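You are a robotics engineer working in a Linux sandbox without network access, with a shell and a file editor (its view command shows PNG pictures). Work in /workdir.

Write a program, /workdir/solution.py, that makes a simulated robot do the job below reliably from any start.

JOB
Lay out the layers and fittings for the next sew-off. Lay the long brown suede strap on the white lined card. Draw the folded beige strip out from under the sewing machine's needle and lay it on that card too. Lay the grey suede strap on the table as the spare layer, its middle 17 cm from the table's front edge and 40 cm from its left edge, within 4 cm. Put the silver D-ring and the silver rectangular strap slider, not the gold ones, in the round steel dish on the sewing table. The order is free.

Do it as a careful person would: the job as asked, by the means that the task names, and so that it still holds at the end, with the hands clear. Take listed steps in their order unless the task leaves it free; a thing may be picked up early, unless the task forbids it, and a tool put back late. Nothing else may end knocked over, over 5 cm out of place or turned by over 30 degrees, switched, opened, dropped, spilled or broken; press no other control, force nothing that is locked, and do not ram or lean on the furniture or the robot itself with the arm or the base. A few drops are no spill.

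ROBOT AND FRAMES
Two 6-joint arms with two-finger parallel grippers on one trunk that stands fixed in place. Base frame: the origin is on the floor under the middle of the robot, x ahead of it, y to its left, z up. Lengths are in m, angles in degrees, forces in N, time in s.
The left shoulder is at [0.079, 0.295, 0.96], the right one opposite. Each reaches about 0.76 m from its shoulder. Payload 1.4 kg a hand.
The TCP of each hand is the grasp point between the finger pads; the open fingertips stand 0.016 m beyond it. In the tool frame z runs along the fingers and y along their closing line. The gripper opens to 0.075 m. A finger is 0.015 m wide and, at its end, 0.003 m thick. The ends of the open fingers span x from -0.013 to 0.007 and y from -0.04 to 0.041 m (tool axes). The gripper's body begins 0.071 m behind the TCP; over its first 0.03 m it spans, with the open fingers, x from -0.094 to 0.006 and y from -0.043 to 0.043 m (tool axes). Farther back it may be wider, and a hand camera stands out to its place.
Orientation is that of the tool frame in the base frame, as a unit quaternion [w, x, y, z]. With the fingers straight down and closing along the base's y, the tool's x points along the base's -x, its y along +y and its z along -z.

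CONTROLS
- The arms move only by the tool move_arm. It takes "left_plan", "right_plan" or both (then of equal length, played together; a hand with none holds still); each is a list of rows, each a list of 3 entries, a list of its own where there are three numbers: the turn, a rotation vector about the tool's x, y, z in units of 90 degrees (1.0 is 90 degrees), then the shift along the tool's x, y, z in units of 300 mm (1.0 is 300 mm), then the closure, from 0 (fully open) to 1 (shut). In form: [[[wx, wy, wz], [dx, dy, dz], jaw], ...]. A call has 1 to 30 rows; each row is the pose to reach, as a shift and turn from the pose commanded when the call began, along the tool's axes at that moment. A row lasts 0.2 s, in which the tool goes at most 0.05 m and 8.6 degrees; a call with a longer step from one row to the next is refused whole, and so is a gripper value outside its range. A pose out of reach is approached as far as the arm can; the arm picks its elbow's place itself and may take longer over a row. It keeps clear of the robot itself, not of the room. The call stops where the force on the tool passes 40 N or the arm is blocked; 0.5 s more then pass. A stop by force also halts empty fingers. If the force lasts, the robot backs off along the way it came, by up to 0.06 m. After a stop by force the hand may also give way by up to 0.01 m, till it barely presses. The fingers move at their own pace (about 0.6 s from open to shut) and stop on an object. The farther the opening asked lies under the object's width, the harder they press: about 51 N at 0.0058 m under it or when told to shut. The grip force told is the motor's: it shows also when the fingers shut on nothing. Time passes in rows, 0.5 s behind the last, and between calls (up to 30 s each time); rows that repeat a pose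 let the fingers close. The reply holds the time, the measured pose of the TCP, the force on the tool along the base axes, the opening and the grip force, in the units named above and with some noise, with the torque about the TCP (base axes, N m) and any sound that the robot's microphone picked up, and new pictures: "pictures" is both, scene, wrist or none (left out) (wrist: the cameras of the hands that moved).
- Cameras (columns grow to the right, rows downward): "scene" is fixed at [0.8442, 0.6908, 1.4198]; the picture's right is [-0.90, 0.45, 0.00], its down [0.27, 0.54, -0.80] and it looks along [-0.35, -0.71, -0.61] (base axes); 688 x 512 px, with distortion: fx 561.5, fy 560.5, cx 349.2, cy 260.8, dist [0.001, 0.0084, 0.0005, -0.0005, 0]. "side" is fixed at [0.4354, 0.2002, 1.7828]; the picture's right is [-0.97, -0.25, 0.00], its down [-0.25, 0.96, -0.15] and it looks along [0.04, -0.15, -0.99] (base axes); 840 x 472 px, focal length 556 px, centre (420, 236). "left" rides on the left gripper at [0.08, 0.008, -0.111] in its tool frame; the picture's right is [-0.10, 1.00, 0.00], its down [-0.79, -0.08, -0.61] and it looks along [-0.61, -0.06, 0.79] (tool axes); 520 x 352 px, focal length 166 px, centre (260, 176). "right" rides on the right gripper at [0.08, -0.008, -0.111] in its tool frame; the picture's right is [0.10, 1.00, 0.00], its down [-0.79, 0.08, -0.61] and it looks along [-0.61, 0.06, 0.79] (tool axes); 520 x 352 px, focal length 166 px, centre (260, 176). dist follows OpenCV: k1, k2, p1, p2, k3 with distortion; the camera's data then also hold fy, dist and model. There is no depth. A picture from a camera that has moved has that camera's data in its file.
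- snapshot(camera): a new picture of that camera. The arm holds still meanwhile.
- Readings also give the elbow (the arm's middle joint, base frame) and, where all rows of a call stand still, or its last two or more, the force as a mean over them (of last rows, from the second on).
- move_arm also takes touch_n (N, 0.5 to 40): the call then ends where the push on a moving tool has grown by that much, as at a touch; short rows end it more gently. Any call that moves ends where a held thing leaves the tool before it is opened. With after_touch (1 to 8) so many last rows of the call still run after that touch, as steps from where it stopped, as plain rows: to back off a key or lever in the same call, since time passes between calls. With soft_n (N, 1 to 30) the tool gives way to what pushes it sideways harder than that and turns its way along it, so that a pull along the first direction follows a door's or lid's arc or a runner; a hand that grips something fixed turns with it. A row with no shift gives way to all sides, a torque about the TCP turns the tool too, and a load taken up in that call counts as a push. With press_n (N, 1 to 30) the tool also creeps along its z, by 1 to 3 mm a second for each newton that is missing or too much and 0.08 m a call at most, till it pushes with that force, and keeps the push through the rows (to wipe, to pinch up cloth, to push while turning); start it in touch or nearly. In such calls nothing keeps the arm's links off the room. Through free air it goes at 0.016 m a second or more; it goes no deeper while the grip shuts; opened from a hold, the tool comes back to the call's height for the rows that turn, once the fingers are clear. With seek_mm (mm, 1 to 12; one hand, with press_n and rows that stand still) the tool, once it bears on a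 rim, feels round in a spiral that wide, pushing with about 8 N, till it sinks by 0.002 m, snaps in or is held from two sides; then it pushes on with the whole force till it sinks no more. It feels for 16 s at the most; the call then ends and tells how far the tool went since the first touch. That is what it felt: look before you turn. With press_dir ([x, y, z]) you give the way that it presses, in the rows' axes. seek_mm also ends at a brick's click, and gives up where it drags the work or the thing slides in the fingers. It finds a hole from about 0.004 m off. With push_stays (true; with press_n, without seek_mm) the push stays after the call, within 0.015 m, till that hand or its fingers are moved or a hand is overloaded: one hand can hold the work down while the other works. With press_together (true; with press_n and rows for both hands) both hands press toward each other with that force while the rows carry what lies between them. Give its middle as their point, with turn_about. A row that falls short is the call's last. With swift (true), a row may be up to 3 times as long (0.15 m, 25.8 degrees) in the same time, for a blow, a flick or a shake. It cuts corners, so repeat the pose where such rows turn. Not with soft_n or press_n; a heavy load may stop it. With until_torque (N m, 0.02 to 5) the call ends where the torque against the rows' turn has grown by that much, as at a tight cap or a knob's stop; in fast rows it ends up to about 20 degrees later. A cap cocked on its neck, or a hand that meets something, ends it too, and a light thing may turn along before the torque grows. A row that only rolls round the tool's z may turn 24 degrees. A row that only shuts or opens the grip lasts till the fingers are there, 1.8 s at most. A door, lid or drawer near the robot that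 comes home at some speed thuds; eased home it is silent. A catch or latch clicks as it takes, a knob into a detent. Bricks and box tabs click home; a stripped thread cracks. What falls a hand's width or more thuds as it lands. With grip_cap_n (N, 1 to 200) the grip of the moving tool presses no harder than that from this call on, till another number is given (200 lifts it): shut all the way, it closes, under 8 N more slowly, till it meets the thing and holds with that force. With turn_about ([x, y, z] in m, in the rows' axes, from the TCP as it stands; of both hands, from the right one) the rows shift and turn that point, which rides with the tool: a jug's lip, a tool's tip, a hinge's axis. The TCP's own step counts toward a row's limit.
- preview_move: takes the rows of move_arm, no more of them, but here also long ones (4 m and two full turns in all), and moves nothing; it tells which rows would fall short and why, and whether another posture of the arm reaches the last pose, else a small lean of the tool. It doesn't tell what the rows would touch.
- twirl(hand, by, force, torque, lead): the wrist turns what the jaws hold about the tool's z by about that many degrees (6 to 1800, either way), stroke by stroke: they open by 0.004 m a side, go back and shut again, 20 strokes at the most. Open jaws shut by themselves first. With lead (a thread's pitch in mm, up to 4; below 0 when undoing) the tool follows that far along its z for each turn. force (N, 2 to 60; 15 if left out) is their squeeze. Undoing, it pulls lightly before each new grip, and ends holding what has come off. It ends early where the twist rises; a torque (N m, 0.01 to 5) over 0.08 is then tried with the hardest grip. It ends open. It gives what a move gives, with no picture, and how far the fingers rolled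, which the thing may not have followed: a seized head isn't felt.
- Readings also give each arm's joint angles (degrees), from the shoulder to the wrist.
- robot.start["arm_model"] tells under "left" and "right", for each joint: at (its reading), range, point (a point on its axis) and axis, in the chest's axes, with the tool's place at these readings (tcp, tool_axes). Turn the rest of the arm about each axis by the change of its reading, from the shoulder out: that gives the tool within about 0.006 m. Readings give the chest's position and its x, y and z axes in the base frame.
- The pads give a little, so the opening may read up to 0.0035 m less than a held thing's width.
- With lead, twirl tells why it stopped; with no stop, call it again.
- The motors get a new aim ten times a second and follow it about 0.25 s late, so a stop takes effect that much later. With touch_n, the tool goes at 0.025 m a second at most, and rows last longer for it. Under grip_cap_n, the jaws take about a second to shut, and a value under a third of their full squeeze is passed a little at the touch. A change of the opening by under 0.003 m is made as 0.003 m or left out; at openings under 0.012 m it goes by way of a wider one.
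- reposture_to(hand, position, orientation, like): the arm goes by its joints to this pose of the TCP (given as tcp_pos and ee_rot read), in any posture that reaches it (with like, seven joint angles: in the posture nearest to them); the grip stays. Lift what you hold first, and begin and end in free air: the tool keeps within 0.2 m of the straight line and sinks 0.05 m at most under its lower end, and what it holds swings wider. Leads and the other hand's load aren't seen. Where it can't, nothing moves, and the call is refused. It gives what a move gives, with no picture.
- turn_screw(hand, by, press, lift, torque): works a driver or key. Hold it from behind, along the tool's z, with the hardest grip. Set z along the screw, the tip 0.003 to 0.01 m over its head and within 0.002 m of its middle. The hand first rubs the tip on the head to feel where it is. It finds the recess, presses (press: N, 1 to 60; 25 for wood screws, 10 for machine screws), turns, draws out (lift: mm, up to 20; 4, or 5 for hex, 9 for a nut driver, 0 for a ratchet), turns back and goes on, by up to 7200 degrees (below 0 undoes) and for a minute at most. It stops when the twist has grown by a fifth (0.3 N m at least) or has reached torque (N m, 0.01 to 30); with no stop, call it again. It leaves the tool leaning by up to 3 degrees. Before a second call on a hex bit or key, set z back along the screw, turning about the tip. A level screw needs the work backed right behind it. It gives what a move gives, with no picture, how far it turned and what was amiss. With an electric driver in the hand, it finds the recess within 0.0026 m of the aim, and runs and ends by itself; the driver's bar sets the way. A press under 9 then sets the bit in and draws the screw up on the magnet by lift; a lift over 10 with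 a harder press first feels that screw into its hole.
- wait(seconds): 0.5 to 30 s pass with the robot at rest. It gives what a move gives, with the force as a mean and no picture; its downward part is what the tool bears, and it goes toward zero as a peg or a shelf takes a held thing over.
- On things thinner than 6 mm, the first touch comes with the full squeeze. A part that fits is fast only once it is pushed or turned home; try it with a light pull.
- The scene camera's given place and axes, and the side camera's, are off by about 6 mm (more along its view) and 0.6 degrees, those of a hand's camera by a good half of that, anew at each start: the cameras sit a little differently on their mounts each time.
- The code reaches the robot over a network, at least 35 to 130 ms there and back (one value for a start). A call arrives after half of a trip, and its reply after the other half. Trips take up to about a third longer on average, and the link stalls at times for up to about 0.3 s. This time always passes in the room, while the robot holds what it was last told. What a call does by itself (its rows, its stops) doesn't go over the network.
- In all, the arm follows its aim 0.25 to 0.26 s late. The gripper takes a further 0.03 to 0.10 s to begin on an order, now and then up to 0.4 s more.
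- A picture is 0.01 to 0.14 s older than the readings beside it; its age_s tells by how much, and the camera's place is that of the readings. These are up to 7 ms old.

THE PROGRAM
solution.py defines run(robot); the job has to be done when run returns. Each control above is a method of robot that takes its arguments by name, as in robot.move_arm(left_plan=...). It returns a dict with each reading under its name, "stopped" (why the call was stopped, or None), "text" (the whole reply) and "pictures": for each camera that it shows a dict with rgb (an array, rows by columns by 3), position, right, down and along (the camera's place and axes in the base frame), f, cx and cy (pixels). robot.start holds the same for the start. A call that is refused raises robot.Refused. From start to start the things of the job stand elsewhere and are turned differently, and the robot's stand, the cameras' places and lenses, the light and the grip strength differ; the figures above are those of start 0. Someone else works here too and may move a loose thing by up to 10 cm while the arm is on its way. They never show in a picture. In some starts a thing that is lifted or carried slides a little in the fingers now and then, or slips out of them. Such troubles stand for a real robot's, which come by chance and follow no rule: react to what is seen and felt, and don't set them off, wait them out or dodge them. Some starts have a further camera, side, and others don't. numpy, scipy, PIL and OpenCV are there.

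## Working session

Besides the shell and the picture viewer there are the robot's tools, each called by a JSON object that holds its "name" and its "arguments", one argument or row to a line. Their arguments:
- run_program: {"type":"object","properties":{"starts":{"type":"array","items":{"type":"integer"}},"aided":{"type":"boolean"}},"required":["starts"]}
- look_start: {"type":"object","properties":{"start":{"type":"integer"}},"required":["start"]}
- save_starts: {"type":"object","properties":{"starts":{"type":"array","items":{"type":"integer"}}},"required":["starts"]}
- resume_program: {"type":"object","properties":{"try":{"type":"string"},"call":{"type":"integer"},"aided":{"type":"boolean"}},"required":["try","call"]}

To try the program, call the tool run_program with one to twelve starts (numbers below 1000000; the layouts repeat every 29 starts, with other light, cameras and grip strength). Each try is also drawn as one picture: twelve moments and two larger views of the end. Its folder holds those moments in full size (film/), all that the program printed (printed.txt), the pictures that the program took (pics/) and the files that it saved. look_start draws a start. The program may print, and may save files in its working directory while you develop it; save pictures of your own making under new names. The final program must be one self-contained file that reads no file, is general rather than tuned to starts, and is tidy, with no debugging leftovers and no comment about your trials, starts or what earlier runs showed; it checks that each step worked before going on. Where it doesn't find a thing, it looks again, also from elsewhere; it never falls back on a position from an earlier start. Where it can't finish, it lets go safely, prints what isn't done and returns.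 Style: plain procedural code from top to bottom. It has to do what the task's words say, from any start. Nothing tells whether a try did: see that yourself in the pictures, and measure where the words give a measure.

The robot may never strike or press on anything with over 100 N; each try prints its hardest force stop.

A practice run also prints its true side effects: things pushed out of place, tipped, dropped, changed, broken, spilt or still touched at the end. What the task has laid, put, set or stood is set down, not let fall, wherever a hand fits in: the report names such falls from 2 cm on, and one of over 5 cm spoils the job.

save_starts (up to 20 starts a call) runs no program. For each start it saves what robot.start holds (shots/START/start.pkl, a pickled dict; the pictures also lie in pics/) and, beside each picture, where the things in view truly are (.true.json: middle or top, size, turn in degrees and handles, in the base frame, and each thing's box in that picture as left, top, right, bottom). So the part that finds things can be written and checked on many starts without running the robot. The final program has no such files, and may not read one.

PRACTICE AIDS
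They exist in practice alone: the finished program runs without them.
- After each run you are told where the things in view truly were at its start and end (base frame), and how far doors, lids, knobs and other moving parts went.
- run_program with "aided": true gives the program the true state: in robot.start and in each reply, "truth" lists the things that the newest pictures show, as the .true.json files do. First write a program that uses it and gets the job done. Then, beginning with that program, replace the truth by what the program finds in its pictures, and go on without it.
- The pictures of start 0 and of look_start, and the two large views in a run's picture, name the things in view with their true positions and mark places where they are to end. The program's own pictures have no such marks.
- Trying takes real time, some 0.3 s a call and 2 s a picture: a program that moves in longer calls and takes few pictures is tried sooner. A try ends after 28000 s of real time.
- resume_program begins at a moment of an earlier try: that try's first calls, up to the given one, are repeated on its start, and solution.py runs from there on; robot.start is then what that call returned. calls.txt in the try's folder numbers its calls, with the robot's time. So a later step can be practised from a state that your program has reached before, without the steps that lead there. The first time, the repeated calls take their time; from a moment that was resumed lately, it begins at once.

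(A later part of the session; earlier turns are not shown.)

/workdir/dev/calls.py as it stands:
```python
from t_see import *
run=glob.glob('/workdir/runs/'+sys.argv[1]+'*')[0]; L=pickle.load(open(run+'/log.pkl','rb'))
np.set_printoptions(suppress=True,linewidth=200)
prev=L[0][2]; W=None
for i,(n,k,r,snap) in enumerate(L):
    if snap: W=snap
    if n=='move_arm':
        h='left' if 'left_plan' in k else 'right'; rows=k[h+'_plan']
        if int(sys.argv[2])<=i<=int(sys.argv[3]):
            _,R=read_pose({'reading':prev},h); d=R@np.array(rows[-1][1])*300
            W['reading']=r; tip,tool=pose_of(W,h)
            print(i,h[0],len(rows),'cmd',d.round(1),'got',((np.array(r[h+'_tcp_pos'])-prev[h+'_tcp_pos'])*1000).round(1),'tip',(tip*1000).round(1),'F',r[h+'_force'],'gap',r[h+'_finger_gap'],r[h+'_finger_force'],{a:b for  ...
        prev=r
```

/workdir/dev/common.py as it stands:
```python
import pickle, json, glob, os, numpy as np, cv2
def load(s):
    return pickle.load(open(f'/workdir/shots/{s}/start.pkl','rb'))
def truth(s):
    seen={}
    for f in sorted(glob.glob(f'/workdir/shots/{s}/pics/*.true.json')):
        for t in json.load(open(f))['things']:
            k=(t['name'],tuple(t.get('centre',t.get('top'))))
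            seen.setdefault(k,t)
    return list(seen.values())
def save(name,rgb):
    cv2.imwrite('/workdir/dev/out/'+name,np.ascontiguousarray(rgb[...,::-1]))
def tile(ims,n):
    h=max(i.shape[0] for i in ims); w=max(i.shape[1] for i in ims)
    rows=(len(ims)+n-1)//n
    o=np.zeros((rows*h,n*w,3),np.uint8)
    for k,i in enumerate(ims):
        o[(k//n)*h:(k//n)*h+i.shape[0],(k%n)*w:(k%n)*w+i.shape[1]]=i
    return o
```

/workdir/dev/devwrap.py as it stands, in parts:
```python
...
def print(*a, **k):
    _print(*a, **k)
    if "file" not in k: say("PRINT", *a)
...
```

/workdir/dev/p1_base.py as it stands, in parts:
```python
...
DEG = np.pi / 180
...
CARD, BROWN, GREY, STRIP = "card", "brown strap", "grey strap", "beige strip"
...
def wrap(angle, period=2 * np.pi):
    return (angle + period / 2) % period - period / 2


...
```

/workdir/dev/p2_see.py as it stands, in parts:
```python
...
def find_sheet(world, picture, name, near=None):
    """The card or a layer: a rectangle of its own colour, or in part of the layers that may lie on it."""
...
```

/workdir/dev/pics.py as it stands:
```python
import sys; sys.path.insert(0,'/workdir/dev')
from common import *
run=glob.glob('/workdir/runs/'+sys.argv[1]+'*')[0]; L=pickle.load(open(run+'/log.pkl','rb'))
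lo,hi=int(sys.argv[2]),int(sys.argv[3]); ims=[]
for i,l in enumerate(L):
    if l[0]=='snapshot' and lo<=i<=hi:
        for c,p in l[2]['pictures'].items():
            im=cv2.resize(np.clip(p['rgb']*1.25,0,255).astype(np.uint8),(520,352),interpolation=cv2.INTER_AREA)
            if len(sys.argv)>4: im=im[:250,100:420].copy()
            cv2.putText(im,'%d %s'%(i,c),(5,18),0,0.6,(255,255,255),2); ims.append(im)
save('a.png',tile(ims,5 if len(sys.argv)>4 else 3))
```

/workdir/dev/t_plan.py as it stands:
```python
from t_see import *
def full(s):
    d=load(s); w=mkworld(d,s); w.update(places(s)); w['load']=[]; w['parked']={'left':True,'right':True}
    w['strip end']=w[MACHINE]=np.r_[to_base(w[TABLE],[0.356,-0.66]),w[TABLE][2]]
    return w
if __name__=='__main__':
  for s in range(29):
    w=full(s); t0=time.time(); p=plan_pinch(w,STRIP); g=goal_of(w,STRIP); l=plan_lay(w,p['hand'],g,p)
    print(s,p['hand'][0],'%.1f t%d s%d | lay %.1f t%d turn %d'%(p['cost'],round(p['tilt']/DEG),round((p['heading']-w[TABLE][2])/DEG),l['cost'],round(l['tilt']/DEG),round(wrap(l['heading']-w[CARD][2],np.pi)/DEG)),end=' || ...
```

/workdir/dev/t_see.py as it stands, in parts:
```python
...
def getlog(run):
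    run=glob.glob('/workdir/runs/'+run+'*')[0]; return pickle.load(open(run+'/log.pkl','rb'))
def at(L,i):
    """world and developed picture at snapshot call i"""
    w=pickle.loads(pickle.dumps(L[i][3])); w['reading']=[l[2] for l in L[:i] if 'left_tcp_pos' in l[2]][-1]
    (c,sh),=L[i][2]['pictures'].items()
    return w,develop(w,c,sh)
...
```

```bash
cd /workdir/dev && python3 t_plan.py && python3 - <<'E'
from t_see import *
for run,idx,tr in (('008_start29',(148,150,152,155,157,159,180,182),{STRIP:(0.548,0.076,0),BROWN:(0.559,0.102,-.03),CARD:(0.556,0.088,-.02)}),('008_start32',(181,183,185,187,189),{STRIP:(0.412,-0.025,-.9),BROWN:(.446,.004,1.4),CARD:(0.428,-0.009,-.925)})):
  L=getlog(run)
  for i in idx:
    w,p=at(L,i); out=[]
    for n in tr:
        f=find_sheet(w,p,n,w[n]); e=f['place']-tr[n]; out.append('%s %.2f d=%s %d %s'%(n[:5],f['score'],(e[:2]*1000).round(),wrap(e[2],np.pi)/DEG,'kept' if f['place'] is w[n] else ''))
    print(i,' | '.join(out))
for run,idx in (('008_start29',(68,70,83,128,130,132)),('008_start32',(104,106,118,160,161,163,165,167))):
  L=getlog(run)
  for i in idx:
    w,p=at(L,i); f=find_sheet(w,p,CARD,w[CARD]); print(i,p['name'],f['place'].round(3),round(f['score'],2),'kept' if f['place'] is w[CARD] else '')
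E
```

```text
0 r 1.4 t62 s-5 | lay 1.0 t45 turn 0 || 1 l 1.7 t64 s-15 | lay 1.1 t45 turn 0 || 2 r 1.6 t66 s0 | lay 1.2 t45 turn 0
3 l 1.4 t62 s-5 | lay 1.0 t45 turn 0 || 4 l 3.3 t66 s-20 | lay 1.2 t45 turn 0 || 5 r 1.4 t62 s-5 | lay 1.0 t45 turn 0
6 l 1.7 t64 s-15 | lay 1.1 t45 turn 0 || 7 l 2.2 t62 s-5 | lay 1.8 t30 turn 0 || 8 r 2.1 t62 s-5 | lay 1.8 t35 turn 0
9 l 1.4 t62 s-5 | lay 1.0 t45 turn 0 || 10 r 1.4 t62 s-5 | lay 1.0 t45 turn 0 || 11 r 1.4 t62 s-5 | lay 1.0 t45 turn 0
12 l 1.4 t62 s-5 | lay 1.0 t45 turn 0 || 13 l 3.3 t66 s-20 | lay 1.2 t45 turn 0 || 14 r 1.6 t66 s0 | lay 1.2 t45 turn 0
15 r 1.4 t62 s-5 | lay 1.0 t45 turn 0 || 16 r 1.4 t62 s-5 | lay 1.0 t45 turn 0 || 17 r 3.5 t66 s0 | lay 3.1 t45 turn 15
18 l 1.4 t62 s-5 | lay 1.0 t45 turn 0 || 19 l 1.4 t62 s-5 | lay 1.0 t45 turn 0 || 20 l 1.4 t62 s-5 | lay 1.0 t45 turn 0
21 r 1.6 t66 s0 | lay 1.2 t45 turn 0 || 22 r 1.4 t62 s-5 | lay 1.0 t45 turn 0 || 23 l 1.4 t62 s-5 | lay 1.0 t45 turn 0
24 r 1.6 t66 s0 | lay 1.2 t45 turn 0 || 25 l 1.4 t62 s-5 | lay 1.0 t45 turn 0 || 26 l 1.7 t64 s-15 | lay 1.1 t45 turn 0
27 r 1.4 t62 s-5 | lay 1.0 t45 turn 0 || 28 r 1.4 t62 s-5 | lay 1.3 t45 turn 0 || 148 beige 0.74 d=[1. 2.] 0  | brown 0.70 d=[9. 3.] -1  | card 0.44 d=[1. 4.] 2 kept
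150 beige 0.83 d=[1. 2.] 2  | brown 0.70 d=[13.  5.] 0  | card 0.53 d=[1. 4.] 2 kept
152 beige 0.74 d=[3. 2.] 2  | brown 0.60 d=[11.  5.] 0  | card 0.55 d=[1. 4.] 2 kept
155 beige 0.63 d=[ 9. -0.] -4  | brown 0.83 d=[ 9. -5.] -4  | card 0.28 d=[1. 4.] 2 kept
157 beige 0.73 d=[-5.  0.] 2  | brown 0.59 d=[5. 1.] 1  | card 0.47 d=[1. 4.] 2 kept
159 beige 0.77 d=[3. 2.] 1  | brown 0.77 d=[11.  1.] 0  | card 0.45 d=[1. 4.] 2 kept
180 beige 0.75 d=[3. 4.] 0  | brown 0.73 d=[9. 3.] -1  | card 0.49 d=[1. 4.] 2 kept
182 beige 0.84 d=[7. 2.] 1  | brown 0.72 d=[13.  3.] 0  | card 0.53 d=[1. 4.] 2 kept
181 beige 0.79 d=[0. 5.] -2  | brown 0.75 d=[2. 4.] -2  | card 0.55 d=[1. 3.] 0 kept
183 beige 0.91 d=[ 4. -1.] -2  | brown 0.76 d=[2. 4.] -3  | card 0.55 d=[1. 3.] 0 kept
185 beige 0.70 d=[4. 3.] -2  | brown 0.74 d=[2. 6.] 0  | card 0.53 d=[1. 3.] 0 kept
187 beige 0.85 d=[2. 3.] -7  | brown 0.78 d=[2. 0.] -2  | card 0.58 d=[1. 3.] 0 kept
189 beige 0.86 d=[6. 1.] -4  | brown 0.76 d=[4. 4.] 0  | card 0.55 d=[1. 3.] 0 kept
68 side [ 0.557  0.086 -0.021] 0.92 kept
70 left [ 0.557  0.086 -0.021] 0.33 kept
83 left [ 0.557  0.086 -0.021] 0.62 kept
128 side [ 0.557  0.086 -0.021] 0.58 kept
130 right [ 0.557  0.086 -0.021] 0.35 kept
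132 right [0.557 0.092 0.023] 0.39 kept
104 side [ 0.427 -0.004  2.209] 0.96 kept
106 left [ 0.427 -0.004  2.209] 0.37 kept
118 left [ 0.427 -0.004  2.209] 0.65 kept
160 side [ 0.427 -0.004  2.209] 0.14 kept
161 scene [ 0.427 -0.004  2.209] 0.61 kept
163 left [ 0.427 -0.004  2.209] 0.36 kept
165 left [0.439 0.004 1.933] 0.29 kept
167 left [ 0.429 -0.006  2.221] 0.36 kept
```

{"name": "run_program", "arguments": {
  "starts": [36,33,46,35,39]
}}

```text
start 36: the program ran to its end; ended at 320 s after 233 calls; force stops 0; side effects: job card was pushed out of place; picture: runs/009_start36/film.png
truly, at the start (base frame, m): suede strap middle [0.17, 0.467, 0.761], its own corners [[0.104, 0.425, 0.763], [0.138, 0.396, 0.761], [0.236, 0.509, 0.761], [0.201, 0.538, 0.763]], 100% lying open; job card middle [0.26, 0.304, 0.76], turned -73.0 degrees; folded suede strip middle [0.532, 0.462, 0.83], its own corners [[0.557, 0.514, 0.859], [0.584, 0.487, 0.859], [0.583, 0.485, 0.861], [0.556, 0.512, 0.861]], 45% lying open; suede strap middle [0.022, 0.587, 0.761], its own corners [[-0.049, 0.555, 0.763], [-0.02, 0.521, 0.761], [0.094, 0.618, 0.761], [0.065, 0.652, 0.763]], 100% lying open; sewing table front top [0.396, 0.184, 0.76], turned -45.0 degrees; D-ring middle [0.303, 0.142, 0.762], turned -114.0 degrees; fittings dish middle [0.468, 0.028, 0.781], turned 30.0 degrees; strap slider middle [0.398, 0.258, 0.762], turned -62.0 degrees; thread take-up lever middle [0.523, 0.443, 0.997], turned to 0.0 degrees (shut -25.0, open 60.0); thread tension dial middle [0.529, 0.405, 0.926], turned to -0.0 degrees (shut 0.0, open 240.0); zigzag slider middle [0.566, 0.354, 1.001], slid to 0.0 (shut 0.0, open 0.036); foot pressure knob middle [0.535,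 0.466, 1.054], turned to 90.0 degrees (shut 0.0, open 180.0); needle bar middle [0.531, 0.458, 0.884], slid to -0.0 (shut -0.024, open 0.01); presser foot middle [0.535, 0.467, 0.863], slid to 0.0114 (shut 0.0, open 0.012); slide plate middle [0.498, 0.49, 0.821], slid to 0.0 (shut 0.0, open 0.05); doubled suede offcut middle [0.346, 0.557, 0.762], its own corners [[0.344, 0.624, 0.761], [0.384, 0.612, 0.761], [0.385, 0.604, 0.762], [0.345, 0.617, 0.762]], 55% lying open
truly, at the end (base frame, m): suede strap middle [0.215, 0.271, 0.768], its own corners [[0.241, 0.344, 0.761], [0.196, 0.346, 0.761], [0.19, 0.198, 0.769], [0.233, 0.196, 0.772]], 97% lying open; job card middle [0.243, 0.279, 0.76], turned -32.0 degrees; folded suede strip middle [0.216, 0.296, 0.781], its own corners [[0.218, 0.247, 0.82], [0.181, 0.257, 0.817], [0.191, 0.255, 0.823], [0.228, 0.247, 0.821]], 44% lying open; suede strap middle [0.162, 0.473, 0.765], its own corners [[0.094, 0.436, 0.762], [0.125, 0.404, 0.763], [0.231, 0.509, 0.765], [0.2, 0.541, 0.768]], 100% lying open; sewing table front top [0.396, 0.184, 0.76], turned -45.0 degrees; D-ring middle [0.455, 0.047, 0.776], turned -119.0 degrees; fittings dish middle [0.468, 0.028, 0.781], turned 30.0 degrees; strap slider middle [0.484, 0.015, 0.776], turned -90.0 degrees; thread take-up lever middle [0.523, 0.443, 0.997], turned to 0.0 degrees (shut -25.0, open 60.0); foot pressure knob middle [0.535, 0.466, 1.054], turned to 90.0 degrees (shut 0.0, open 180.0); thread tension dial middle [0.529, 0.405, 0.926], turned to 0.0 degrees (shut 0.0, open 240.0); doubled suede offcut middle [0.346, 0.557, 0.762], its own corners [[0.344, 0.624, 0.761], [0.384, 0.612, 0.761], [0.385, 0.604, 0.762], [0.345, 0.617, 0.762]], 55% lying open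; needle bar middle [0.531, 0.458, 0.884], slid to -0.0 (shut -0.024, open 0.01); slide plate middle [0.498, 0.49, 0.821], slid to 0.0 (shut 0.0, open 0.05); doubled suede offcut middle [0.282, 0.6, 0.762], its own corners [[0.301, 0.658, 0.761], [0.336, 0.63, 0.761], [0.329, 0.624, 0.762], [0.294, 0.652, 0.762]], 55% lying open; presser foot middle [0.535, 0.467, 0.863], slid to 0.0117 (shut 0.0, open 0.012)
truly, parts that move: thread take-up lever turns from -25 (shut) to 60 (open) degrees: 0 at the start, 0 to 0 on the way, 0 at the end; thread tension dial turns from 0 (shut) to 240 (open) degrees: -0 at the start, -0 to -0 on the way, 0 at the end; zigzag slider slides from 0 (shut) to 36 (open) mm: 0 at the start, 0 to 0 on the way, 0 at the end; foot pressure knob turns from 0 (shut) to 180 (open) degrees: 90 at the start, 90 to 90 on the way, 90 at the end; needle bar slides from -24 (shut) to 10 (open) mm: -0 at the start, -0 to -0 on the way, -0 at the end; presser foot slides from 0 (shut) to 12 (open) mm: 11.4 at the start, 11.4 to 11.7 on the way, 11.7 at the end; slide plate slides from 0 (shut) to 50 (open) mm: 0 at the start, 0 to 0 on the way, 0 at the end; presser foot thumb screw turns from 0 (shut) to 90 (open) degrees: 0 at the start, 0 to 0 on the way, 0 at the end
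Mishap: the brown strap doesn't stay put.
All is laid out.

start 33: the program ran to its end; ended at 300 s after 206 calls; force stops 0; side effects: none; picture: runs/009_start33/film.png
truly, at the start (base frame, m): suede strap middle [0.55, 0.26, 0.761], its own corners [[0.474, 0.277, 0.763], [0.477, 0.232, 0.761], [0.626, 0.243, 0.761], [0.623, 0.288, 0.763]], 100% lying open; job card middle [0.605, 0.054, 0.76], turned 111.0 degrees; folded suede strip middle [0.802, 0.001, 0.83], its own corners [[0.857, 0.019, 0.859], [0.857, -0.018, 0.859], [0.855, -0.019, 0.861], [0.855, 0.019, 0.861]], 45% lying open; suede strap middle [0.53, 0.449, 0.761], its own corners [[0.458, 0.477, 0.763], [0.454, 0.432, 0.761], [0.603, 0.421, 0.761], [0.607, 0.465, 0.763]], 100% lying open; sewing table front top [0.51, -0.1, 0.76], turned -90.0 degrees; D-ring middle [0.395, -0.188, 0.762], turned -82.0 degrees; fittings dish middle [0.582, -0.149, 0.781], turned -3.0 degrees; strap slider middle [0.51, -0.043, 0.762], turned 164.0 degrees
truly, at the end (base frame, m): suede strap middle [0.626, 0.067, 0.767], its own corners [[0.614, 0.144, 0.77], [0.574, 0.125, 0.765], [0.639, -0.01, 0.761], [0.679, 0.011, 0.764]], 100% lying open; job card middle [0.611, 0.054, 0.76], turned 110.0 degrees; folded suede strip middle [0.607, 0.048, 0.775], its own corners [[0.592, 0.105, 0.799], [0.626, 0.096, 0.811], [0.629, 0.094, 0.814], [0.594, 0.104, 0.803]], 44% lying open; suede strap middle [0.547, 0.261, 0.765], its own corners [[0.471, 0.281, 0.762], [0.473, 0.236, 0.764], [0.622, 0.24, 0.765], [0.621, 0.285, 0.767]], 100% lying open; sewing table front top [0.51, -0.1, 0.76], turned -90.0 degrees; D-ring middle [0.572, -0.128, 0.776], turned -82.0 degrees; fittings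 dish middle [0.582, -0.149, 0.781], turned -2.0 degrees; strap slider middle [0.576, -0.169, 0.776], turned 166.0 degrees
truly, parts that move: slide plate slides from 0 (shut) to 50 (open) mm: 0 at the start, 0 to 0 on the way, 0 at the end; leather clip jaw turns from 0 (shut) to 28 (open) degrees: -0 at the start, -0 to -0 on the way, -0 at the end; thread tension dial turns from 0 (shut) to 240 (open) degrees: -0 at the start, -0 to -0 on the way, 0 at the end; presser foot thumb screw turns from 0 (shut) to 90 (open) degrees: 0 at the start, 0 to 0 on the way, 0 at the end; presser foot slides from 0 (shut) to 12 (open) mm: 11.4 at the start, 11.4 to 11.7 on the way, 11.7 at the end; zigzag slider slides from 0 (shut) to 36 (open) mm: 0 at the start, 0 to 0 on the way, 0 at the end; foot pressure knob turns from 0 (shut) to 180 (open) degrees: 90 at the start, 90 to 90 on the way, 90 at the end; drop feed knob turns from 0 (shut) to 90 (open) degrees: 0 at the start, 0 to 0 on the way, 0 at the end
All is laid out.

start 46: the program ran to its end; ended at 525 s after 354 calls; force stops 0; side effects: none; picture: runs/009_start46/film.png
truly, at the start (base frame, m): suede strap middle [0.55, 0.21, 0.761], its own corners [[0.474, 0.227, 0.763], [0.477, 0.182, 0.761], [0.626, 0.193, 0.761], [0.623, 0.238, 0.763]], 100% lying open; job card middle [0.596, 0.042, 0.76], turned -41.0 degrees; folded suede strip middle [0.802, -0.05, 0.83], its own corners [[0.857, -0.031, 0.859], [0.857, -0.069, 0.859], [0.855, -0.069, 0.861], [0.855, -0.032, 0.861]], 45% lying open; suede strap middle [0.531, 0.399, 0.761], its own corners [[0.458, 0.427, 0.763], [0.454, 0.382, 0.761], [0.603, 0.37, 0.761], [0.607, 0.415, 0.763]], 100% lying open; sewing table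 front top [0.51, -0.15, 0.76], turned -90.0 degrees; D-ring middle [0.43, 0.025, 0.762], turned -10.0 degrees; fittings dish middle [0.599, -0.299, 0.781], turned -163.0 degrees; strap slider middle [0.611, -0.103, 0.762], turned 113.0 degrees
truly, at the end (base frame, m): suede strap middle [0.618, 0.049, 0.766], its own corners [[0.576, 0.115, 0.764], [0.547, 0.081, 0.761], [0.661, -0.016, 0.766], [0.689, 0.019, 0.769]], 100% lying open; job card middle [0.602, 0.037, 0.76], turned -41.0 degrees; folded suede strip middle [0.591, 0.041, 0.774], its own corners [[0.645, 0.035, 0.809], [0.634, 0.001, 0.798], [0.627, -0.009, 0.797], [0.64, 0.023, 0.81]], 49% lying open; suede strap middle [0.543, 0.213, 0.767], its own corners [[0.469, 0.235, 0.762], [0.469, 0.191, 0.761], [0.617, 0.19, 0.771], [0.617, 0.234, 0.769]], 100% lying open; sewing table front top [0.51, -0.15, 0.76], turned -90.0 degrees; D-ring middle [0.595, -0.278, 0.776], turned -14.0 degrees; fittings dish middle [0.599, -0.299, 0.781], turned -163.0 degrees; strap slider middle [0.622, -0.1, 0.762], turned 142.0 degrees
truly, parts that move: leather clip jaw turns from 0 (shut) to 28 (open) degrees: -0 at the start, -0 to -0 on the way, -0 at the end; slide plate slides from 0 (shut) to 50 (open) mm: 0 at the start, 0 to 0 on the way, 0 at the end; thread tension dial turns from 0 (shut) to 240 (open) degrees: -0 at the start, -0 to -0 on the way, 0 at the end; presser foot slides from 0 (shut) to 12 (open) mm: 11.4 at the start, 11.4 to 11.7 on the way, 11.7 at the end; zigzag slider slides from 0 (shut) to 36 (open) mm: 0 at the start, 0 to 0 on the way, 0 at the end; foot pressure knob turns from 0 (shut) to 180 (open) degrees: 90 at the start, 90 to 90 on the way, 90 at the end; needle bar slides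 from -24 (shut) to 10 (open) mm: -0 at the start, -0 to -0 on the way, -0 at the end; stitch length dial turns from 0 (shut) to 250 (open) degrees: 200 at the start, 200 to 200 on the way, 200 at the end
Mishap: the fingers missed the strap slider.
Mishap: the strap slider can't be found.
Mishap: the strap slider can't be found.
Mishap: the strap slider can't be found.
Mishap: the strap slider can't be found.
Mishap: the strap slider can't be found.
Mishap: the beige strip doesn't stay put.
Not done: strap slider.

start 35: the program ran to its end; ended at 275 s after 208 calls; force stops 0; side effects: none; picture: runs/009_start35/film.png
truly, at the start (base frame, m): suede strap middle [0.5, 0.21, 0.761], its own corners [[0.424, 0.227, 0.763], [0.427, 0.182, 0.761], [0.576, 0.193, 0.761], [0.573, 0.238, 0.763]], 100% lying open; job card middle [0.519, 0.113, 0.76], turned 152.0 degrees; folded suede strip middle [0.752, -0.049, 0.83], its own corners [[0.807, -0.031, 0.859], [0.807, -0.068, 0.859], [0.805, -0.069, 0.861], [0.805, -0.031, 0.861]], 45% lying open; suede strap middle [0.48, 0.399, 0.761], its own corners [[0.408, 0.427, 0.763], [0.404, 0.382, 0.761], [0.553, 0.371, 0.761], [0.557, 0.415, 0.763]], 100% lying open; sewing table front top [0.46, -0.15, 0.76], turned -90.0 degrees; D-ring middle [0.366, 0.043, 0.762], turned 4.0 degrees; fittings dish middle [0.412, -0.192, 0.781], turned 70.0 degrees; strap slider middle [0.508, 0.003, 0.762], turned -147.0 degrees; zigzag slider middle [0.701, -0.15, 1.001], slid to 0.0 (shut 0.0, open 0.036); thread tension dial middle [0.71, -0.088, 0.926], turned to -0.0 degrees (shut 0.0, open 240.0); doubled suede offcut middle [0.673, 0.225, 0.762], its own corners [[0.729, 0.252, 0.761], [0.733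, 0.208, 0.761], [0.724, 0.209, 0.762], [0.719, 0.253, 0.762]], 55% lying open; stitch length dial middle [0.702, -0.272, 0.972], turned to 200.0 degrees (shut 0.0, open 250.0); thread take-up lever middle [0.733, -0.057, 0.997], turned to 0.0 degrees (shut -25.0, open 60.0); doubled suede offcut middle [0.678, 0.295, 0.762], its own corners [[0.74, 0.332, 0.761], [0.75, 0.293, 0.761], [0.739, 0.287, 0.762], [0.731, 0.326, 0.762]], 56% lying open; reverse button middle [0.705, -0.272, 0.917], slid to -0.0 (shut 0.0, open 0.007); doubled suede offcut middle [0.689, 0.149, 0.762], its own corners [[0.735, 0.198, 0.761], [0.754, 0.161, 0.761], [0.749, 0.155, 0.762], [0.73, 0.193, 0.762]], 55% lying open
truly, at the end (base frame, m): suede strap middle [0.527, 0.127, 0.766], its own corners [[0.475, 0.184, 0.762], [0.452, 0.146, 0.761], [0.58, 0.07, 0.768], [0.602, 0.107, 0.769]], 100% lying open; job card middle [0.519, 0.108, 0.76], turned 150.0 degrees; folded suede strip middle [0.524, 0.112, 0.778], its own corners [[0.578, 0.103, 0.813], [0.569, 0.07, 0.796], [0.563, 0.06, 0.792], [0.575, 0.09, 0.812]], 47% lying open; suede strap middle [0.496, 0.217, 0.767], its own corners [[0.422, 0.24, 0.762], [0.422, 0.195, 0.761], [0.57, 0.194, 0.77], [0.571, 0.238, 0.769]], 100% lying open; sewing table front top [0.46, -0.15, 0.76], turned -90.0 degrees; D-ring middle [0.409, -0.168, 0.776], turned -12.0 degrees; fittings dish middle [0.412, -0.192, 0.781], turned 70.0 degrees; strap slider middle [0.415, -0.211, 0.776], turned -150.0 degrees; stitch length dial middle [0.702, -0.272, 0.972], turned to 200.0 degrees (shut 0.0, open 250.0)
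truly, parts that move: zigzag slider slides from 0 (shut) to 36 (open) mm: 0 at the start, 0 to 0 on the way, 0 at the end; thread tension dial turns from 0 (shut) to 240 (open) degrees: -0 at the start, -0 to -0 on the way, 0 at the end; stitch length dial turns from 0 (shut) to 250 (open) degrees: 200 at the start, 200 to 200 on the way, 200 at the end; thread take-up lever turns from -25 (shut) to 60 (open) degrees: 0 at the start, 0 to 0 on the way, 0 at the end; reverse button slides from 0 (shut) to 7 (open) mm: -0 at the start, -0 to -0 on the way, -0 at the end; leather clip jaw turns from 0 (shut) to 28 (open) degrees: -0 at the start, -0 to -0 on the way, -0 at the end; slide plate slides from 0 (shut) to 50 (open) mm: 0 at the start, 0 to 0 on the way, 0 at the end; needle bar slides from -24 (shut) to 10 (open) mm: -0 at the start, -0 to -0 on the way, -0 at the end
All is laid out.

start 39: the program ran to its end; ended at 274 s after 199 calls; force stops 0; side effects: none; picture: runs/009_start39/film.png
truly, at the start (base frame, m): suede strap middle [0.5, 0.16, 0.761], its own corners [[0.424, 0.177, 0.763], [0.427, 0.132, 0.761], [0.576, 0.143, 0.761], [0.573, 0.188, 0.763]], 100% lying open; job card middle [0.451, 0.056, 0.76], turned -168.0 degrees; folded suede strip middle [0.752, -0.1, 0.83], its own corners [[0.807, -0.081, 0.859], [0.807, -0.119, 0.859], [0.805, -0.119, 0.861], [0.805, -0.082, 0.861]], 45% lying open; suede strap middle [0.481, 0.349, 0.761], its own corners [[0.408, 0.377, 0.763], [0.404, 0.332, 0.761], [0.553, 0.32, 0.761], [0.557, 0.365, 0.763]], 100% lying open; sewing table front top [0.46, -0.2, 0.76], turned -90.0 degrees; D-ring middle [0.381, -0.111, 0.762], turned -179.0 degrees; fittings dish middle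 [0.528, -0.24, 0.781], turned -137.0 degrees; strap slider middle [0.404, -0.074, 0.762], turned -81.0 degrees; zigzag slider middle [0.701, -0.2, 1.001], slid to 0.0 (shut 0.0, open 0.036); thread tension dial middle [0.71, -0.138, 0.926], turned to -0.0 degrees (shut 0.0, open 240.0); thread take-up lever middle [0.733, -0.107, 0.997], turned to 0.0 degrees (shut -25.0, open 60.0); stitch length dial middle [0.702, -0.322, 0.972], turned to 200.0 degrees (shut 0.0, open 250.0); doubled suede offcut middle [0.673, 0.175, 0.762], its own corners [[0.729, 0.202, 0.761], [0.733, 0.158, 0.761], [0.724, 0.159, 0.762], [0.719, 0.203, 0.762]], 55% lying open; reverse button middle [0.705, -0.322, 0.917], slid to -0.0 (shut 0.0, open 0.007)
truly, at the end (base frame, m): suede strap middle [0.462, 0.072, 0.765], its own corners [[0.385, 0.077, 0.764], [0.395, 0.033, 0.761], [0.54, 0.069, 0.765], [0.529, 0.112, 0.769]], 100% lying open; job card middle [0.453, 0.056, 0.76], turned -168.0 degrees; folded suede strip middle [0.46, 0.044, 0.773], its own corners [[0.507, 0.073, 0.806], [0.518, 0.038, 0.798], [0.518, 0.029, 0.798], [0.509, 0.064, 0.808]], 48% lying open; suede strap middle [0.5, 0.164, 0.765], its own corners [[0.425, 0.187, 0.764], [0.425, 0.142, 0.763], [0.574, 0.14, 0.766], [0.575, 0.185, 0.766]], 100% lying open; sewing table front top [0.46, -0.2, 0.76], turned -90.0 degrees; D-ring middle [0.526, -0.219, 0.776], turned -180.0 degrees; fittings dish middle [0.528, -0.24, 0.781], turned -137.0 degrees; strap slider middle [0.53, -0.262, 0.776], turned -75.0 degrees; stitch length dial middle [0.702, -0.322, 0.972], turned to 200.0 degrees (shut 0.0, open 250.0); reverse button middle [0.705, -0.322, 0.917], slid to -0.0 (shut 0.0, open 0.007); power switch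 middle [0.705, -0.332, 0.882], slid to 0.02 (shut 0.0, open 0.02)
truly, parts that move: zigzag slider slides from 0 (shut) to 36 (open) mm: 0 at the start, 0 to 0 on the way, 0 at the end; thread tension dial turns from 0 (shut) to 240 (open) degrees: -0 at the start, -0 to -0 on the way, 0 at the end; thread take-up lever turns from -25 (shut) to 60 (open) degrees: 0 at the start, 0 to 0 on the way, 0 at the end; stitch length dial turns from 0 (shut) to 250 (open) degrees: 200 at the start, 200 to 200 on the way, 200 at the end; reverse button slides from 0 (shut) to 7 (open) mm: -0 at the start, -0 to -0 on the way, -0 at the end; power switch slides from 0 (shut) to 20 (open) mm: 20 at the start, 20 to 20 on the way, 20 at the end; leather clip jaw turns from 0 (shut) to 28 (open) degrees: -0 at the start, -0 to -0 on the way, -0 at the end; slide plate slides from 0 (shut) to 50 (open) mm: 0 at the start, 0 to 0 on the way, 0 at the end
All is laid out.
```

```bash
cd /workdir && sed -n '/== brown/,$p' runs/009_start36/say.txt | cut -c1-150 | sed 's/array//g; s/  */ /g'; cd dev; python3 pics.py 009_start36 84 233 crop
```

```text
93 ===== brown strap
93 pinch brown strap left cost 0.2 tilt -10 offset 0.000 None
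95 find left brown strap (([0.163, 0.474, 0.865]), 0.3)
97 find left brown strap (([0.163, 0.471, 0.865]), 0.59)
97 pinch brown strap left cost 0.2 tilt -10 offset 0.000 None
99 find left brown strap (([0.162, 0.473, 0.865]), 0.32)
101 find left brown strap (([0.163, 0.471, 0.865]), 0.62)
101 pinch brown strap left cost 0.2 tilt -10 offset 0.000 None
103 find left brown strap (([0.162, 0.473, 0.865]), 0.32)
105 find left brown strap (([0.163, 0.471, 0.865]), 0.65)
105 pinch brown strap left cost 0.2 tilt -10 offset 0.000 None
107 find left brown strap (([0.162, 0.473, 0.865]), 0.36)
109 find left brown strap (([0.163, 0.471, 0.865]), 0.6)
109 pinch brown strap left cost 0.2 tilt -10 offset 0.000 None
111 find left brown strap (([0.162, 0.473, 0.865]), 0.29)
113 find left brown strap (([0.163, 0.471, 0.865]), 0.64)
113 PRINT Mishap: the brown strap doesn't stay put.
116 find left brown strap (([0.163, 0.471, 0.865]), 0.54)
116 find left card (([0.254, 0.309, 1.87 ]), 0.7)
116 ===== brown strap
116 pinch brown strap left cost 0.2 tilt -10 offset 0.000 None
118 find left brown strap (([0.162, 0.473, 0.865]), 0.3)
120 find left brown strap (([0.163, 0.471, 0.865]), 0.61)
120 pinch brown strap left cost 0.2 tilt -10 offset 0.000 None
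122 find left brown strap (([0.162, 0.473, 0.865]), 0.35)
124 find left brown strap (([0.163, 0.471, 0.865]), 0.64)
124 pinch brown strap left cost 0.2 tilt -10 offset 0.000 None
126 find left brown strap (([0.162, 0.473, 0.865]), 0.32)
128 find left brown strap (([0.163, 0.471, 0.865]), 0.59)
128 pinch brown strap left cost 0.2 tilt -10 offset 0.000 None
130 find left brown strap (([0.162, 0.473, 0.865]), 0.29)
132 find left brown strap (([0.163, 0.471, 0.865]), 0.61)
132 pinch brown strap left cost 0.2 tilt -10 offset 0.000 None
134 find left brown strap (([0.162, 0.473, 0.865]), 0.49)
134 pinch brown strap left cost 0.2 tilt -10 offset 0.000 None
141 touch [0.0002 0.0014 0.0041] 2
142 gap 0.0028 53.6 [-0. 0.0035 0.0038]
144 find side card (([0.254, 0.309, 1.87 ]), 0.92)
144 lay cost 0.3 tilt -10 heading 287
144 detour [0. 0. 0.09]
147 find left card (([0.254, 0.309, 1.87 ]), 0.33)
154 touch [-0.0013 0.0012 0.001 ] 1
155 release 0.0028 [-0.0041 0.0013 0.0018]
160 find left brown strap (([0.24 , 0.307, 1.86 ]), 0.74)
160 find left card (([0.241, 0.317, 1.964]), 0.55)
160 ===== grey strap
160 pinch grey strap left cost 0.1 tilt -5 offset 0.000 None
160 detour [0. 0. 0.045]
162 find left grey strap (([0.014, 0.593, 0.708]), 0.77)
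162 pinch grey strap left cost 0.1 tilt -5 offset 0.000 None
171 touch [-0.0003 -0.0008 0.008 ] 4
172 gap 0.0048 54.0 [-0.003 0.0061 0.0073]
173 lay cost 0.0 tilt -5 heading 45
182 touch [-0. 0.001 0.0031] 2
183 release 0.0045 [-0.0009 -0.0012 0.0045]
188 find left grey strap (([0.156, 0.481, 0.813]), 0.59)
188 ===== beige strip
192 strip end (([0.4797, 0.4226, 0.7864]), np.float64(0.759161613877314), ([ 0.36 , -0.671]))
192 pinch beige strip left cost 2.6 tilt 64 offset -0.045 0.7863725237554219
199 touch [0.0056 0.0009 0.0018] 1
200 gap 0.0017 53.3 [0.0121 0.0049 0.0124]
204 find side card (([0.241, 0.317, 1.964]), 0.1)
205 find scene card (([0.241, 0.317, 1.964]), 0.24)
205 lay cost 2.4 tilt 29 heading 292
207 find left card (([0.241, 0.317, 1.964]), 0.21)
208 find side card (([0.241, 0.317, 1.964]), 0.02)
209 find scene card (([0.241, 0.317, 1.964]), 0.0)
221 touch [ 0.0027 -0.0033 -0.0123] 1
222 release 0.0011 [ 0.0051 -0.0071 -0.0065]
227 find left beige strip (([0.213, 0.305, 1.389]), 0.84)
227 find left card (([0.237, 0.284, 2.593]), 0.77)
227 ===== final
229 find left beige strip (([0.21 , 0.305, 1.362]), 0.76)
229 find left brown strap (([0.207, 0.272, 1.546]), 0.59)
229 find left card (([0.237, 0.284, 2.593]), 0.74)
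231 find left grey strap (([0.158, 0.482, 0.813]), 0.55)
233 find left dish (([0.468, 0.037, 0.629]), 0.81)
233 in dish D-ring (([0.451, 0.053, 4.216]), 0.69)
233 find left dish (([0.468, 0.037, 0.629]), 0.81)
233 in dish strap slider (([0.48 , 0.021, 1.572]), 0.75)
234 PRINT All is laid out.
234 cpu 71 real 591
```

View /workdir/dev/out/a.png

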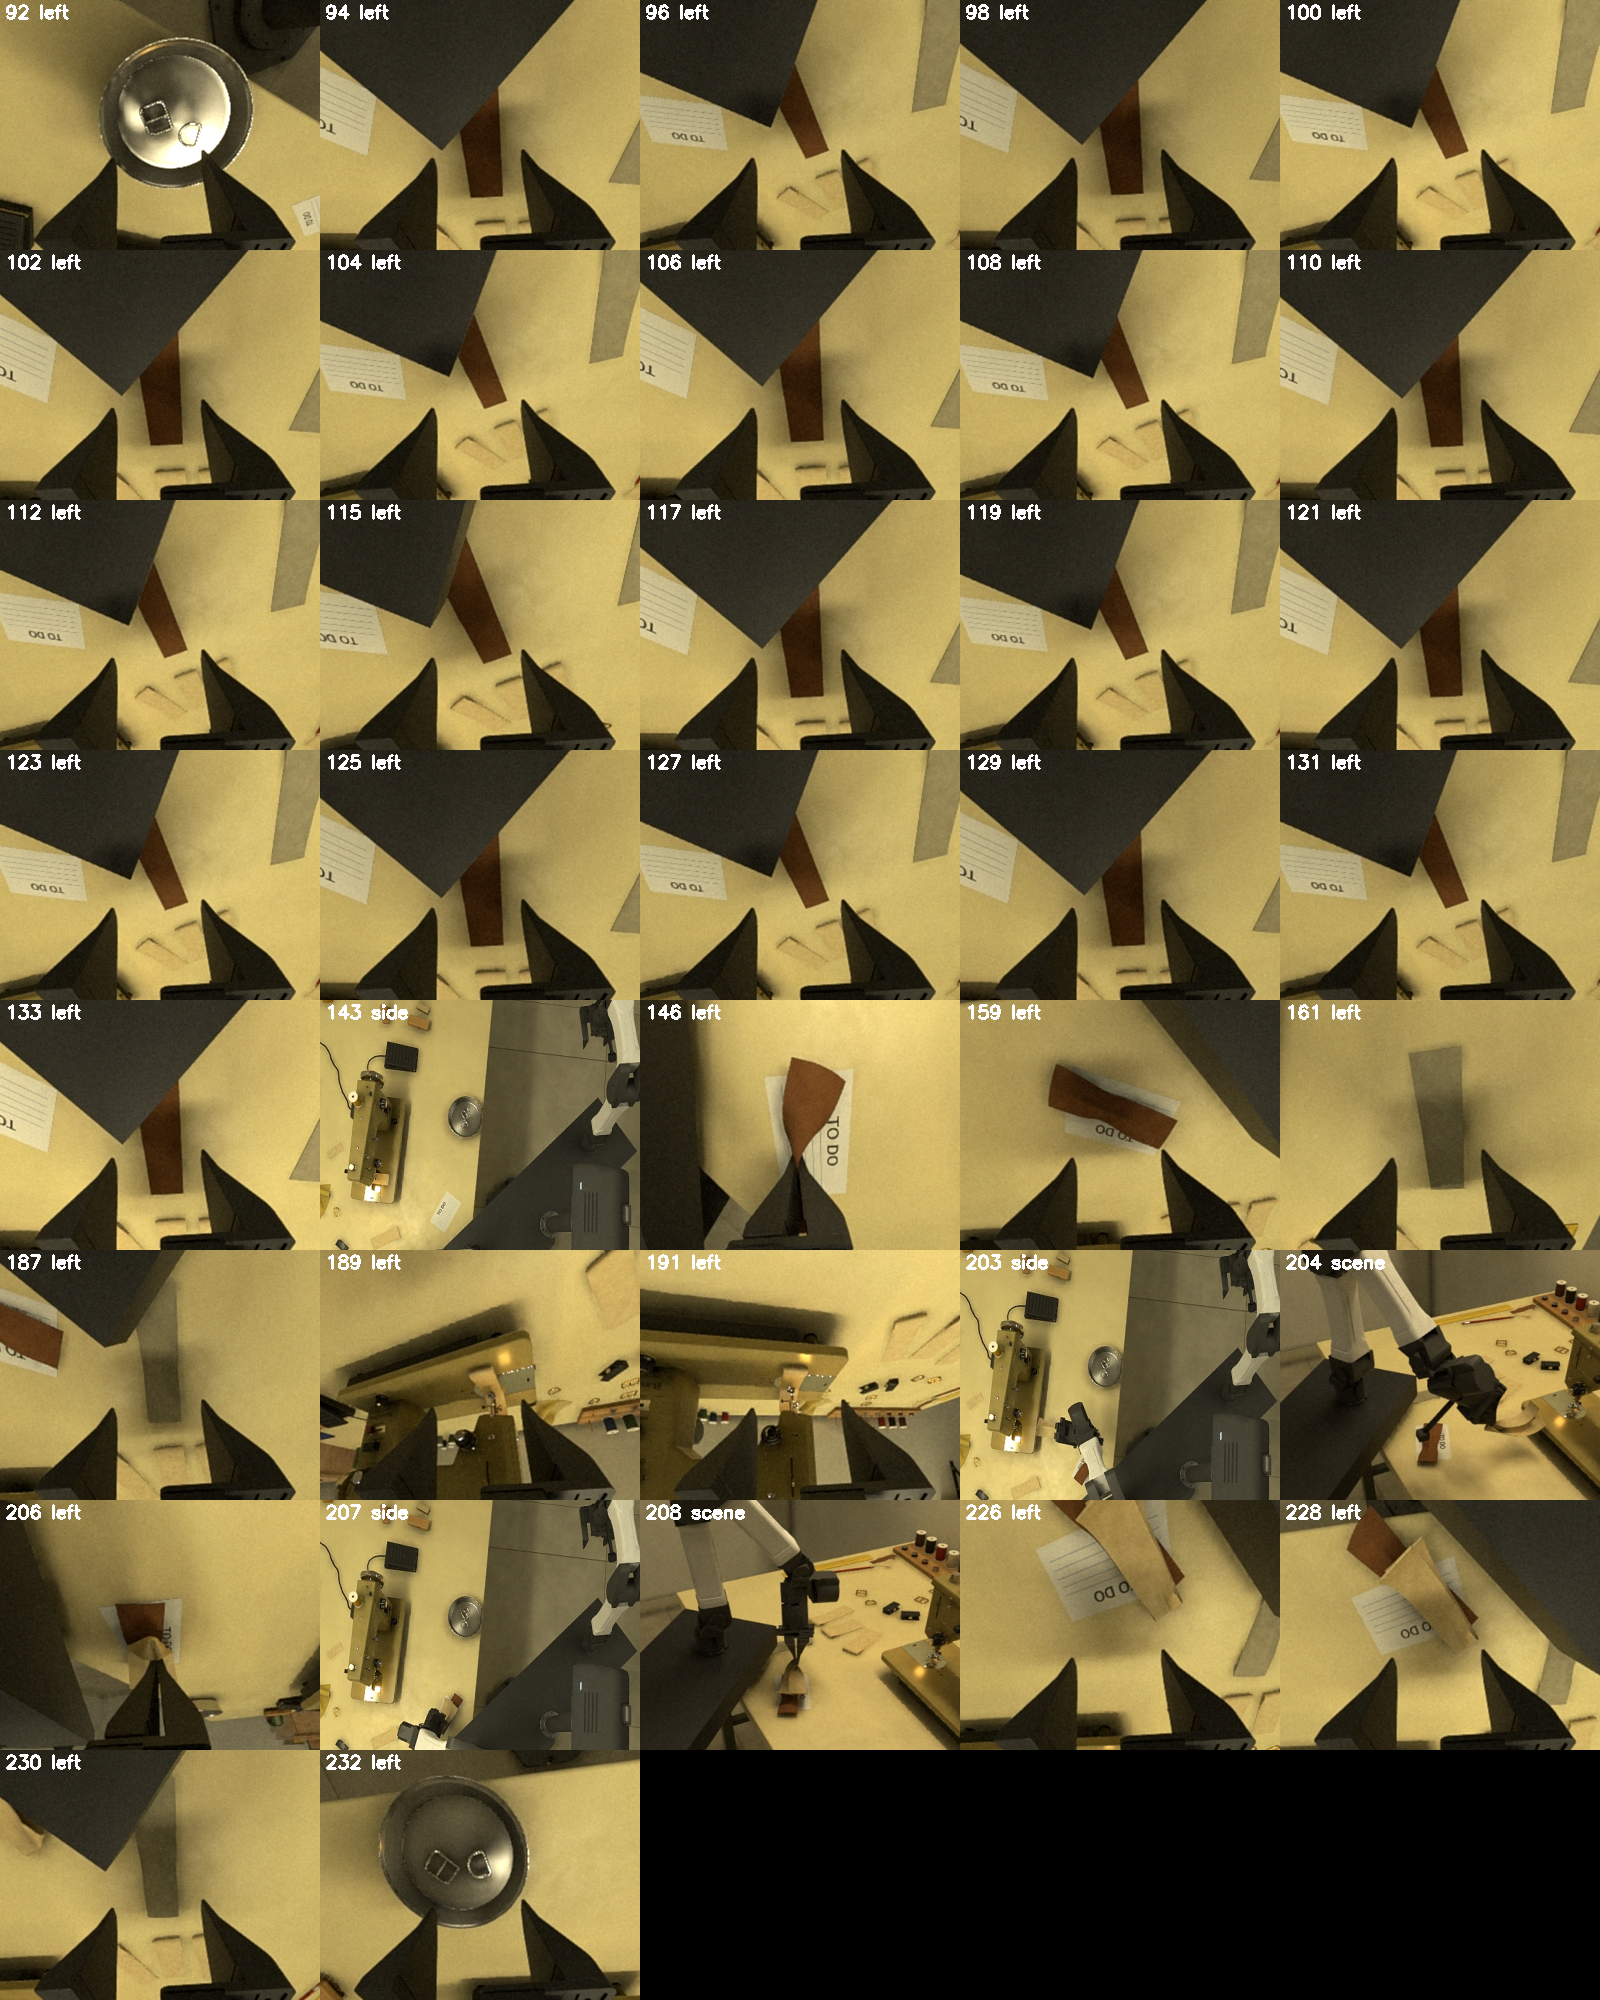

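```bash
cd /workdir && (sed -n '/== strap slider/,$p' runs/009_start46/say.txt | head -16; sed -n '/== beige/,$p' runs/009_start46/say.txt) | cut -c1-150 | sed 's/array//g; s/  */ /g' | head -70; cd dev; python3 calls.py 009_start46 56 72;  python3 pics.py 009_start46 54 80 crop
```

```text
58 ===== strap slider
58 pinch strap slider right cost 0.2 tilt 25 offset -0.000 None
60 find right strap slider (([ 0.588, -0.112, 1.907]), 0.45)
62 find right strap slider None
64 find right strap slider (([ 0.607, -0.105, 1.933]), 0.69)
64 pinch strap slider right cost 0.2 tilt 25 offset -0.000 None
67 find right strap slider (([ 0.607, -0.102, 2.012]), 0.47)
69 find right strap slider None
71 find right strap slider (([ 0.608, -0.104, 1.933]), 0.66)
71 pinch strap slider right cost 0.2 tilt 25 offset -0.000 None
73 find right strap slider (([ 0.594, -0.109, 2.012]), 0.6)
73 pinch strap slider right cost 0.2 tilt 25 offset -0.000 None
82 touch [0. 0.0013 0.0029] 2
83 gap 0.0 40.6 [0.0015 0.0032 0.0034]
83 PRINT Mishap: the fingers missed the strap slider.
87 find right dish (([ 0.594, -0.305, 0.048]), 0.65)
279 ===== beige strip
283 strip end (([ 0.7384, -0.0511, -0.004 ]), np.float64(0.690144838822092), ([ 0.364, -0.659]))
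283 pinch beige strip right cost 4.3 tilt 66 offset -0.045 0.08324823540468183
293 touch [ 0.0018 -0.0002 -0.0006] 1
294 gap 0.0028 18.5 [0.0091 0.0002 0.0124]
298 find side card (([0.594, 0.039, 2.428]), 0.4)
298 lay cost 3.0 tilt 45 heading 334
300 find right card (([0.594, 0.039, 2.428]), 0.34)
309 touch [ 0.0028 0.001 -0.0006] 1
310 release 0.0026 [0.0035 0.0015 0.0041]
315 find right beige strip (([0.632, 0.017, 2.797]), 0.63)
315 find right card (([0.594, 0.039, 2.428]), 0.57)
315 ===== beige strip
315 pinch beige strip left cost 4.7 tilt 35 offset -0.000 None
318 find left beige strip (([0.604, 0.034, 2.797]), 0.48)
318 pinch beige strip left cost 4.5 tilt 25 offset -0.000 None
321 find left beige strip (([0.64 , 0.017, 2.64 ]), 0.57)
321 pinch beige strip left cost 4.7 tilt 35 offset -0.000 None
324 find left beige strip (([0.608, 0.036, 2.771]), 0.39)
324 pinch beige strip left cost 4.6 tilt 29 offset -0.000 None
326 find left beige strip (([0.628, 0.015, 2.535]), 0.6)
326 pinch beige strip left cost 4.7 tilt 35 offset -0.000 None
328 find left beige strip (([0.6 , 0.036, 2.719]), 0.58)
328 PRINT Mishap: the beige strip doesn't stay put.
331 find left beige strip (([0.6 , 0.034, 2.797]), 0.74)
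331 find left card (([0.594, 0.039, 2.428]), 0.58)
331 ===== final
333 find left beige strip (([0.592, 0.038, 2.823]), 0.78)
333 find left brown strap (([0.616, 0.044, 2.431]), 0.61)
333 find left card (([0.594, 0.039, 2.428]), 0.58)
335 find left grey strap (([ 0.544, 0.209, -0.004]), 0.87)
338 find right dish (([ 0.594, -0.305, 0.048]), 0.73)
338 in dish D-ring (([ 0.592, -0.279, 6.148]), 0.76)
338 ===== final
340 find right beige strip (([0.602, 0.028, 2.719]), 0.61)
340 find right brown strap (([0.618, 0.044, 2.405]), 0.57)
340 find right card (([0.594, 0.039, 2.428]), 0.59)
343 find left grey strap (([ 0.544, 0.209, -0.004]), 0.86)
346 find right dish (([ 0.594, -0.305, 0.048]), 0.72)
346 in dish D-ring (([ 0.592, -0.279, 6.017]), 0.78)
346 ===== final
348 find right beige strip (([0.628, 0.027, 2.928]), 0.63)
348 find right brown strap (([0.62 , 0.046, 2.431]), 0.58)
348 find right card (([0.594, 0.039, 2.428]), 0.59)
351 find left grey strap (([ 0.544, 0.209, -0.004]), 0.88)
354 find right dish (([ 0.594, -0.305, 0.048]), 0.74)
354 in dish D-ring (([ 0.593, -0.279, 6.044]), 0.78)
355 PRINT Not done: strap slider.
355 cpu 98 real 720
56 r 2 cmd [0. 0. 0.] got [-1.3 -1.   0.1] tip [ 579.6 -281.4  838. ] F [6.2, 0.0, -0.6] gap 0.0748 0.1 {} 
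58 r 5 cmd [ 29.2 172.5 -29.8] got [ 29.6 170.6 -19.6] tip [ 607.  -107.2  818.2] F [-9.2, -3.4, 0.2] gap 0.0748 0.0 {} 
60 r 4 cmd [-31.5   2.5  24. ] got [-34.7   0.2   8.3] tip [ 576.2 -109.1  828.4] F [0.7, 0.2, -1.7] gap 0.0748 0.1 {} 
62 r 7 cmd [ 14.7 -25.9   0.5] got [ 17.8 -21.3  14.3] tip [ 589.3 -125.9  841.6] F [-9.8, -1.6, -1.1] gap 0.0748 0.1 {} 
64 r 4 cmd [ 16.   26.  -24.7] got [ 19.1  23.2 -18.5] tip [ 610.1 -105.4  823. ] F [-7.4, -3.5, 0.2] gap 0.0748 0.0 {} 
65 r 1 cmd [-2.4  1.  -7.9] got [-2.2  1.1 -8.6] tip [ 607.1 -104.2  813.9] F [5.8, 1.3, 0.1] gap 0.0748 0.0 {} 
67 r 4 cmd [-29.1   0.7  31.4] got [-35.9  -1.1  13.1] tip [ 574.7 -107.2  828.2] F [6.6, 1.9, -1.8] gap 0.0748 0.0 {} 
69 r 8 cmd [ 14.6 -25.9   0.5] got [ 19.1 -20.6  15.9] tip [ 589.5 -123.3  844.1] F [4.2, 1.7, 0.3] gap 0.0748 0.2 {} 
71 r 5 cmd [ 18.2  25.  -24.6] got [ 17.8  21.3 -26.4] tip [ 608.3 -104.7  816.2] F [-2.3, -2.1, 0.1] gap 0.0748 0.1 {} 
```

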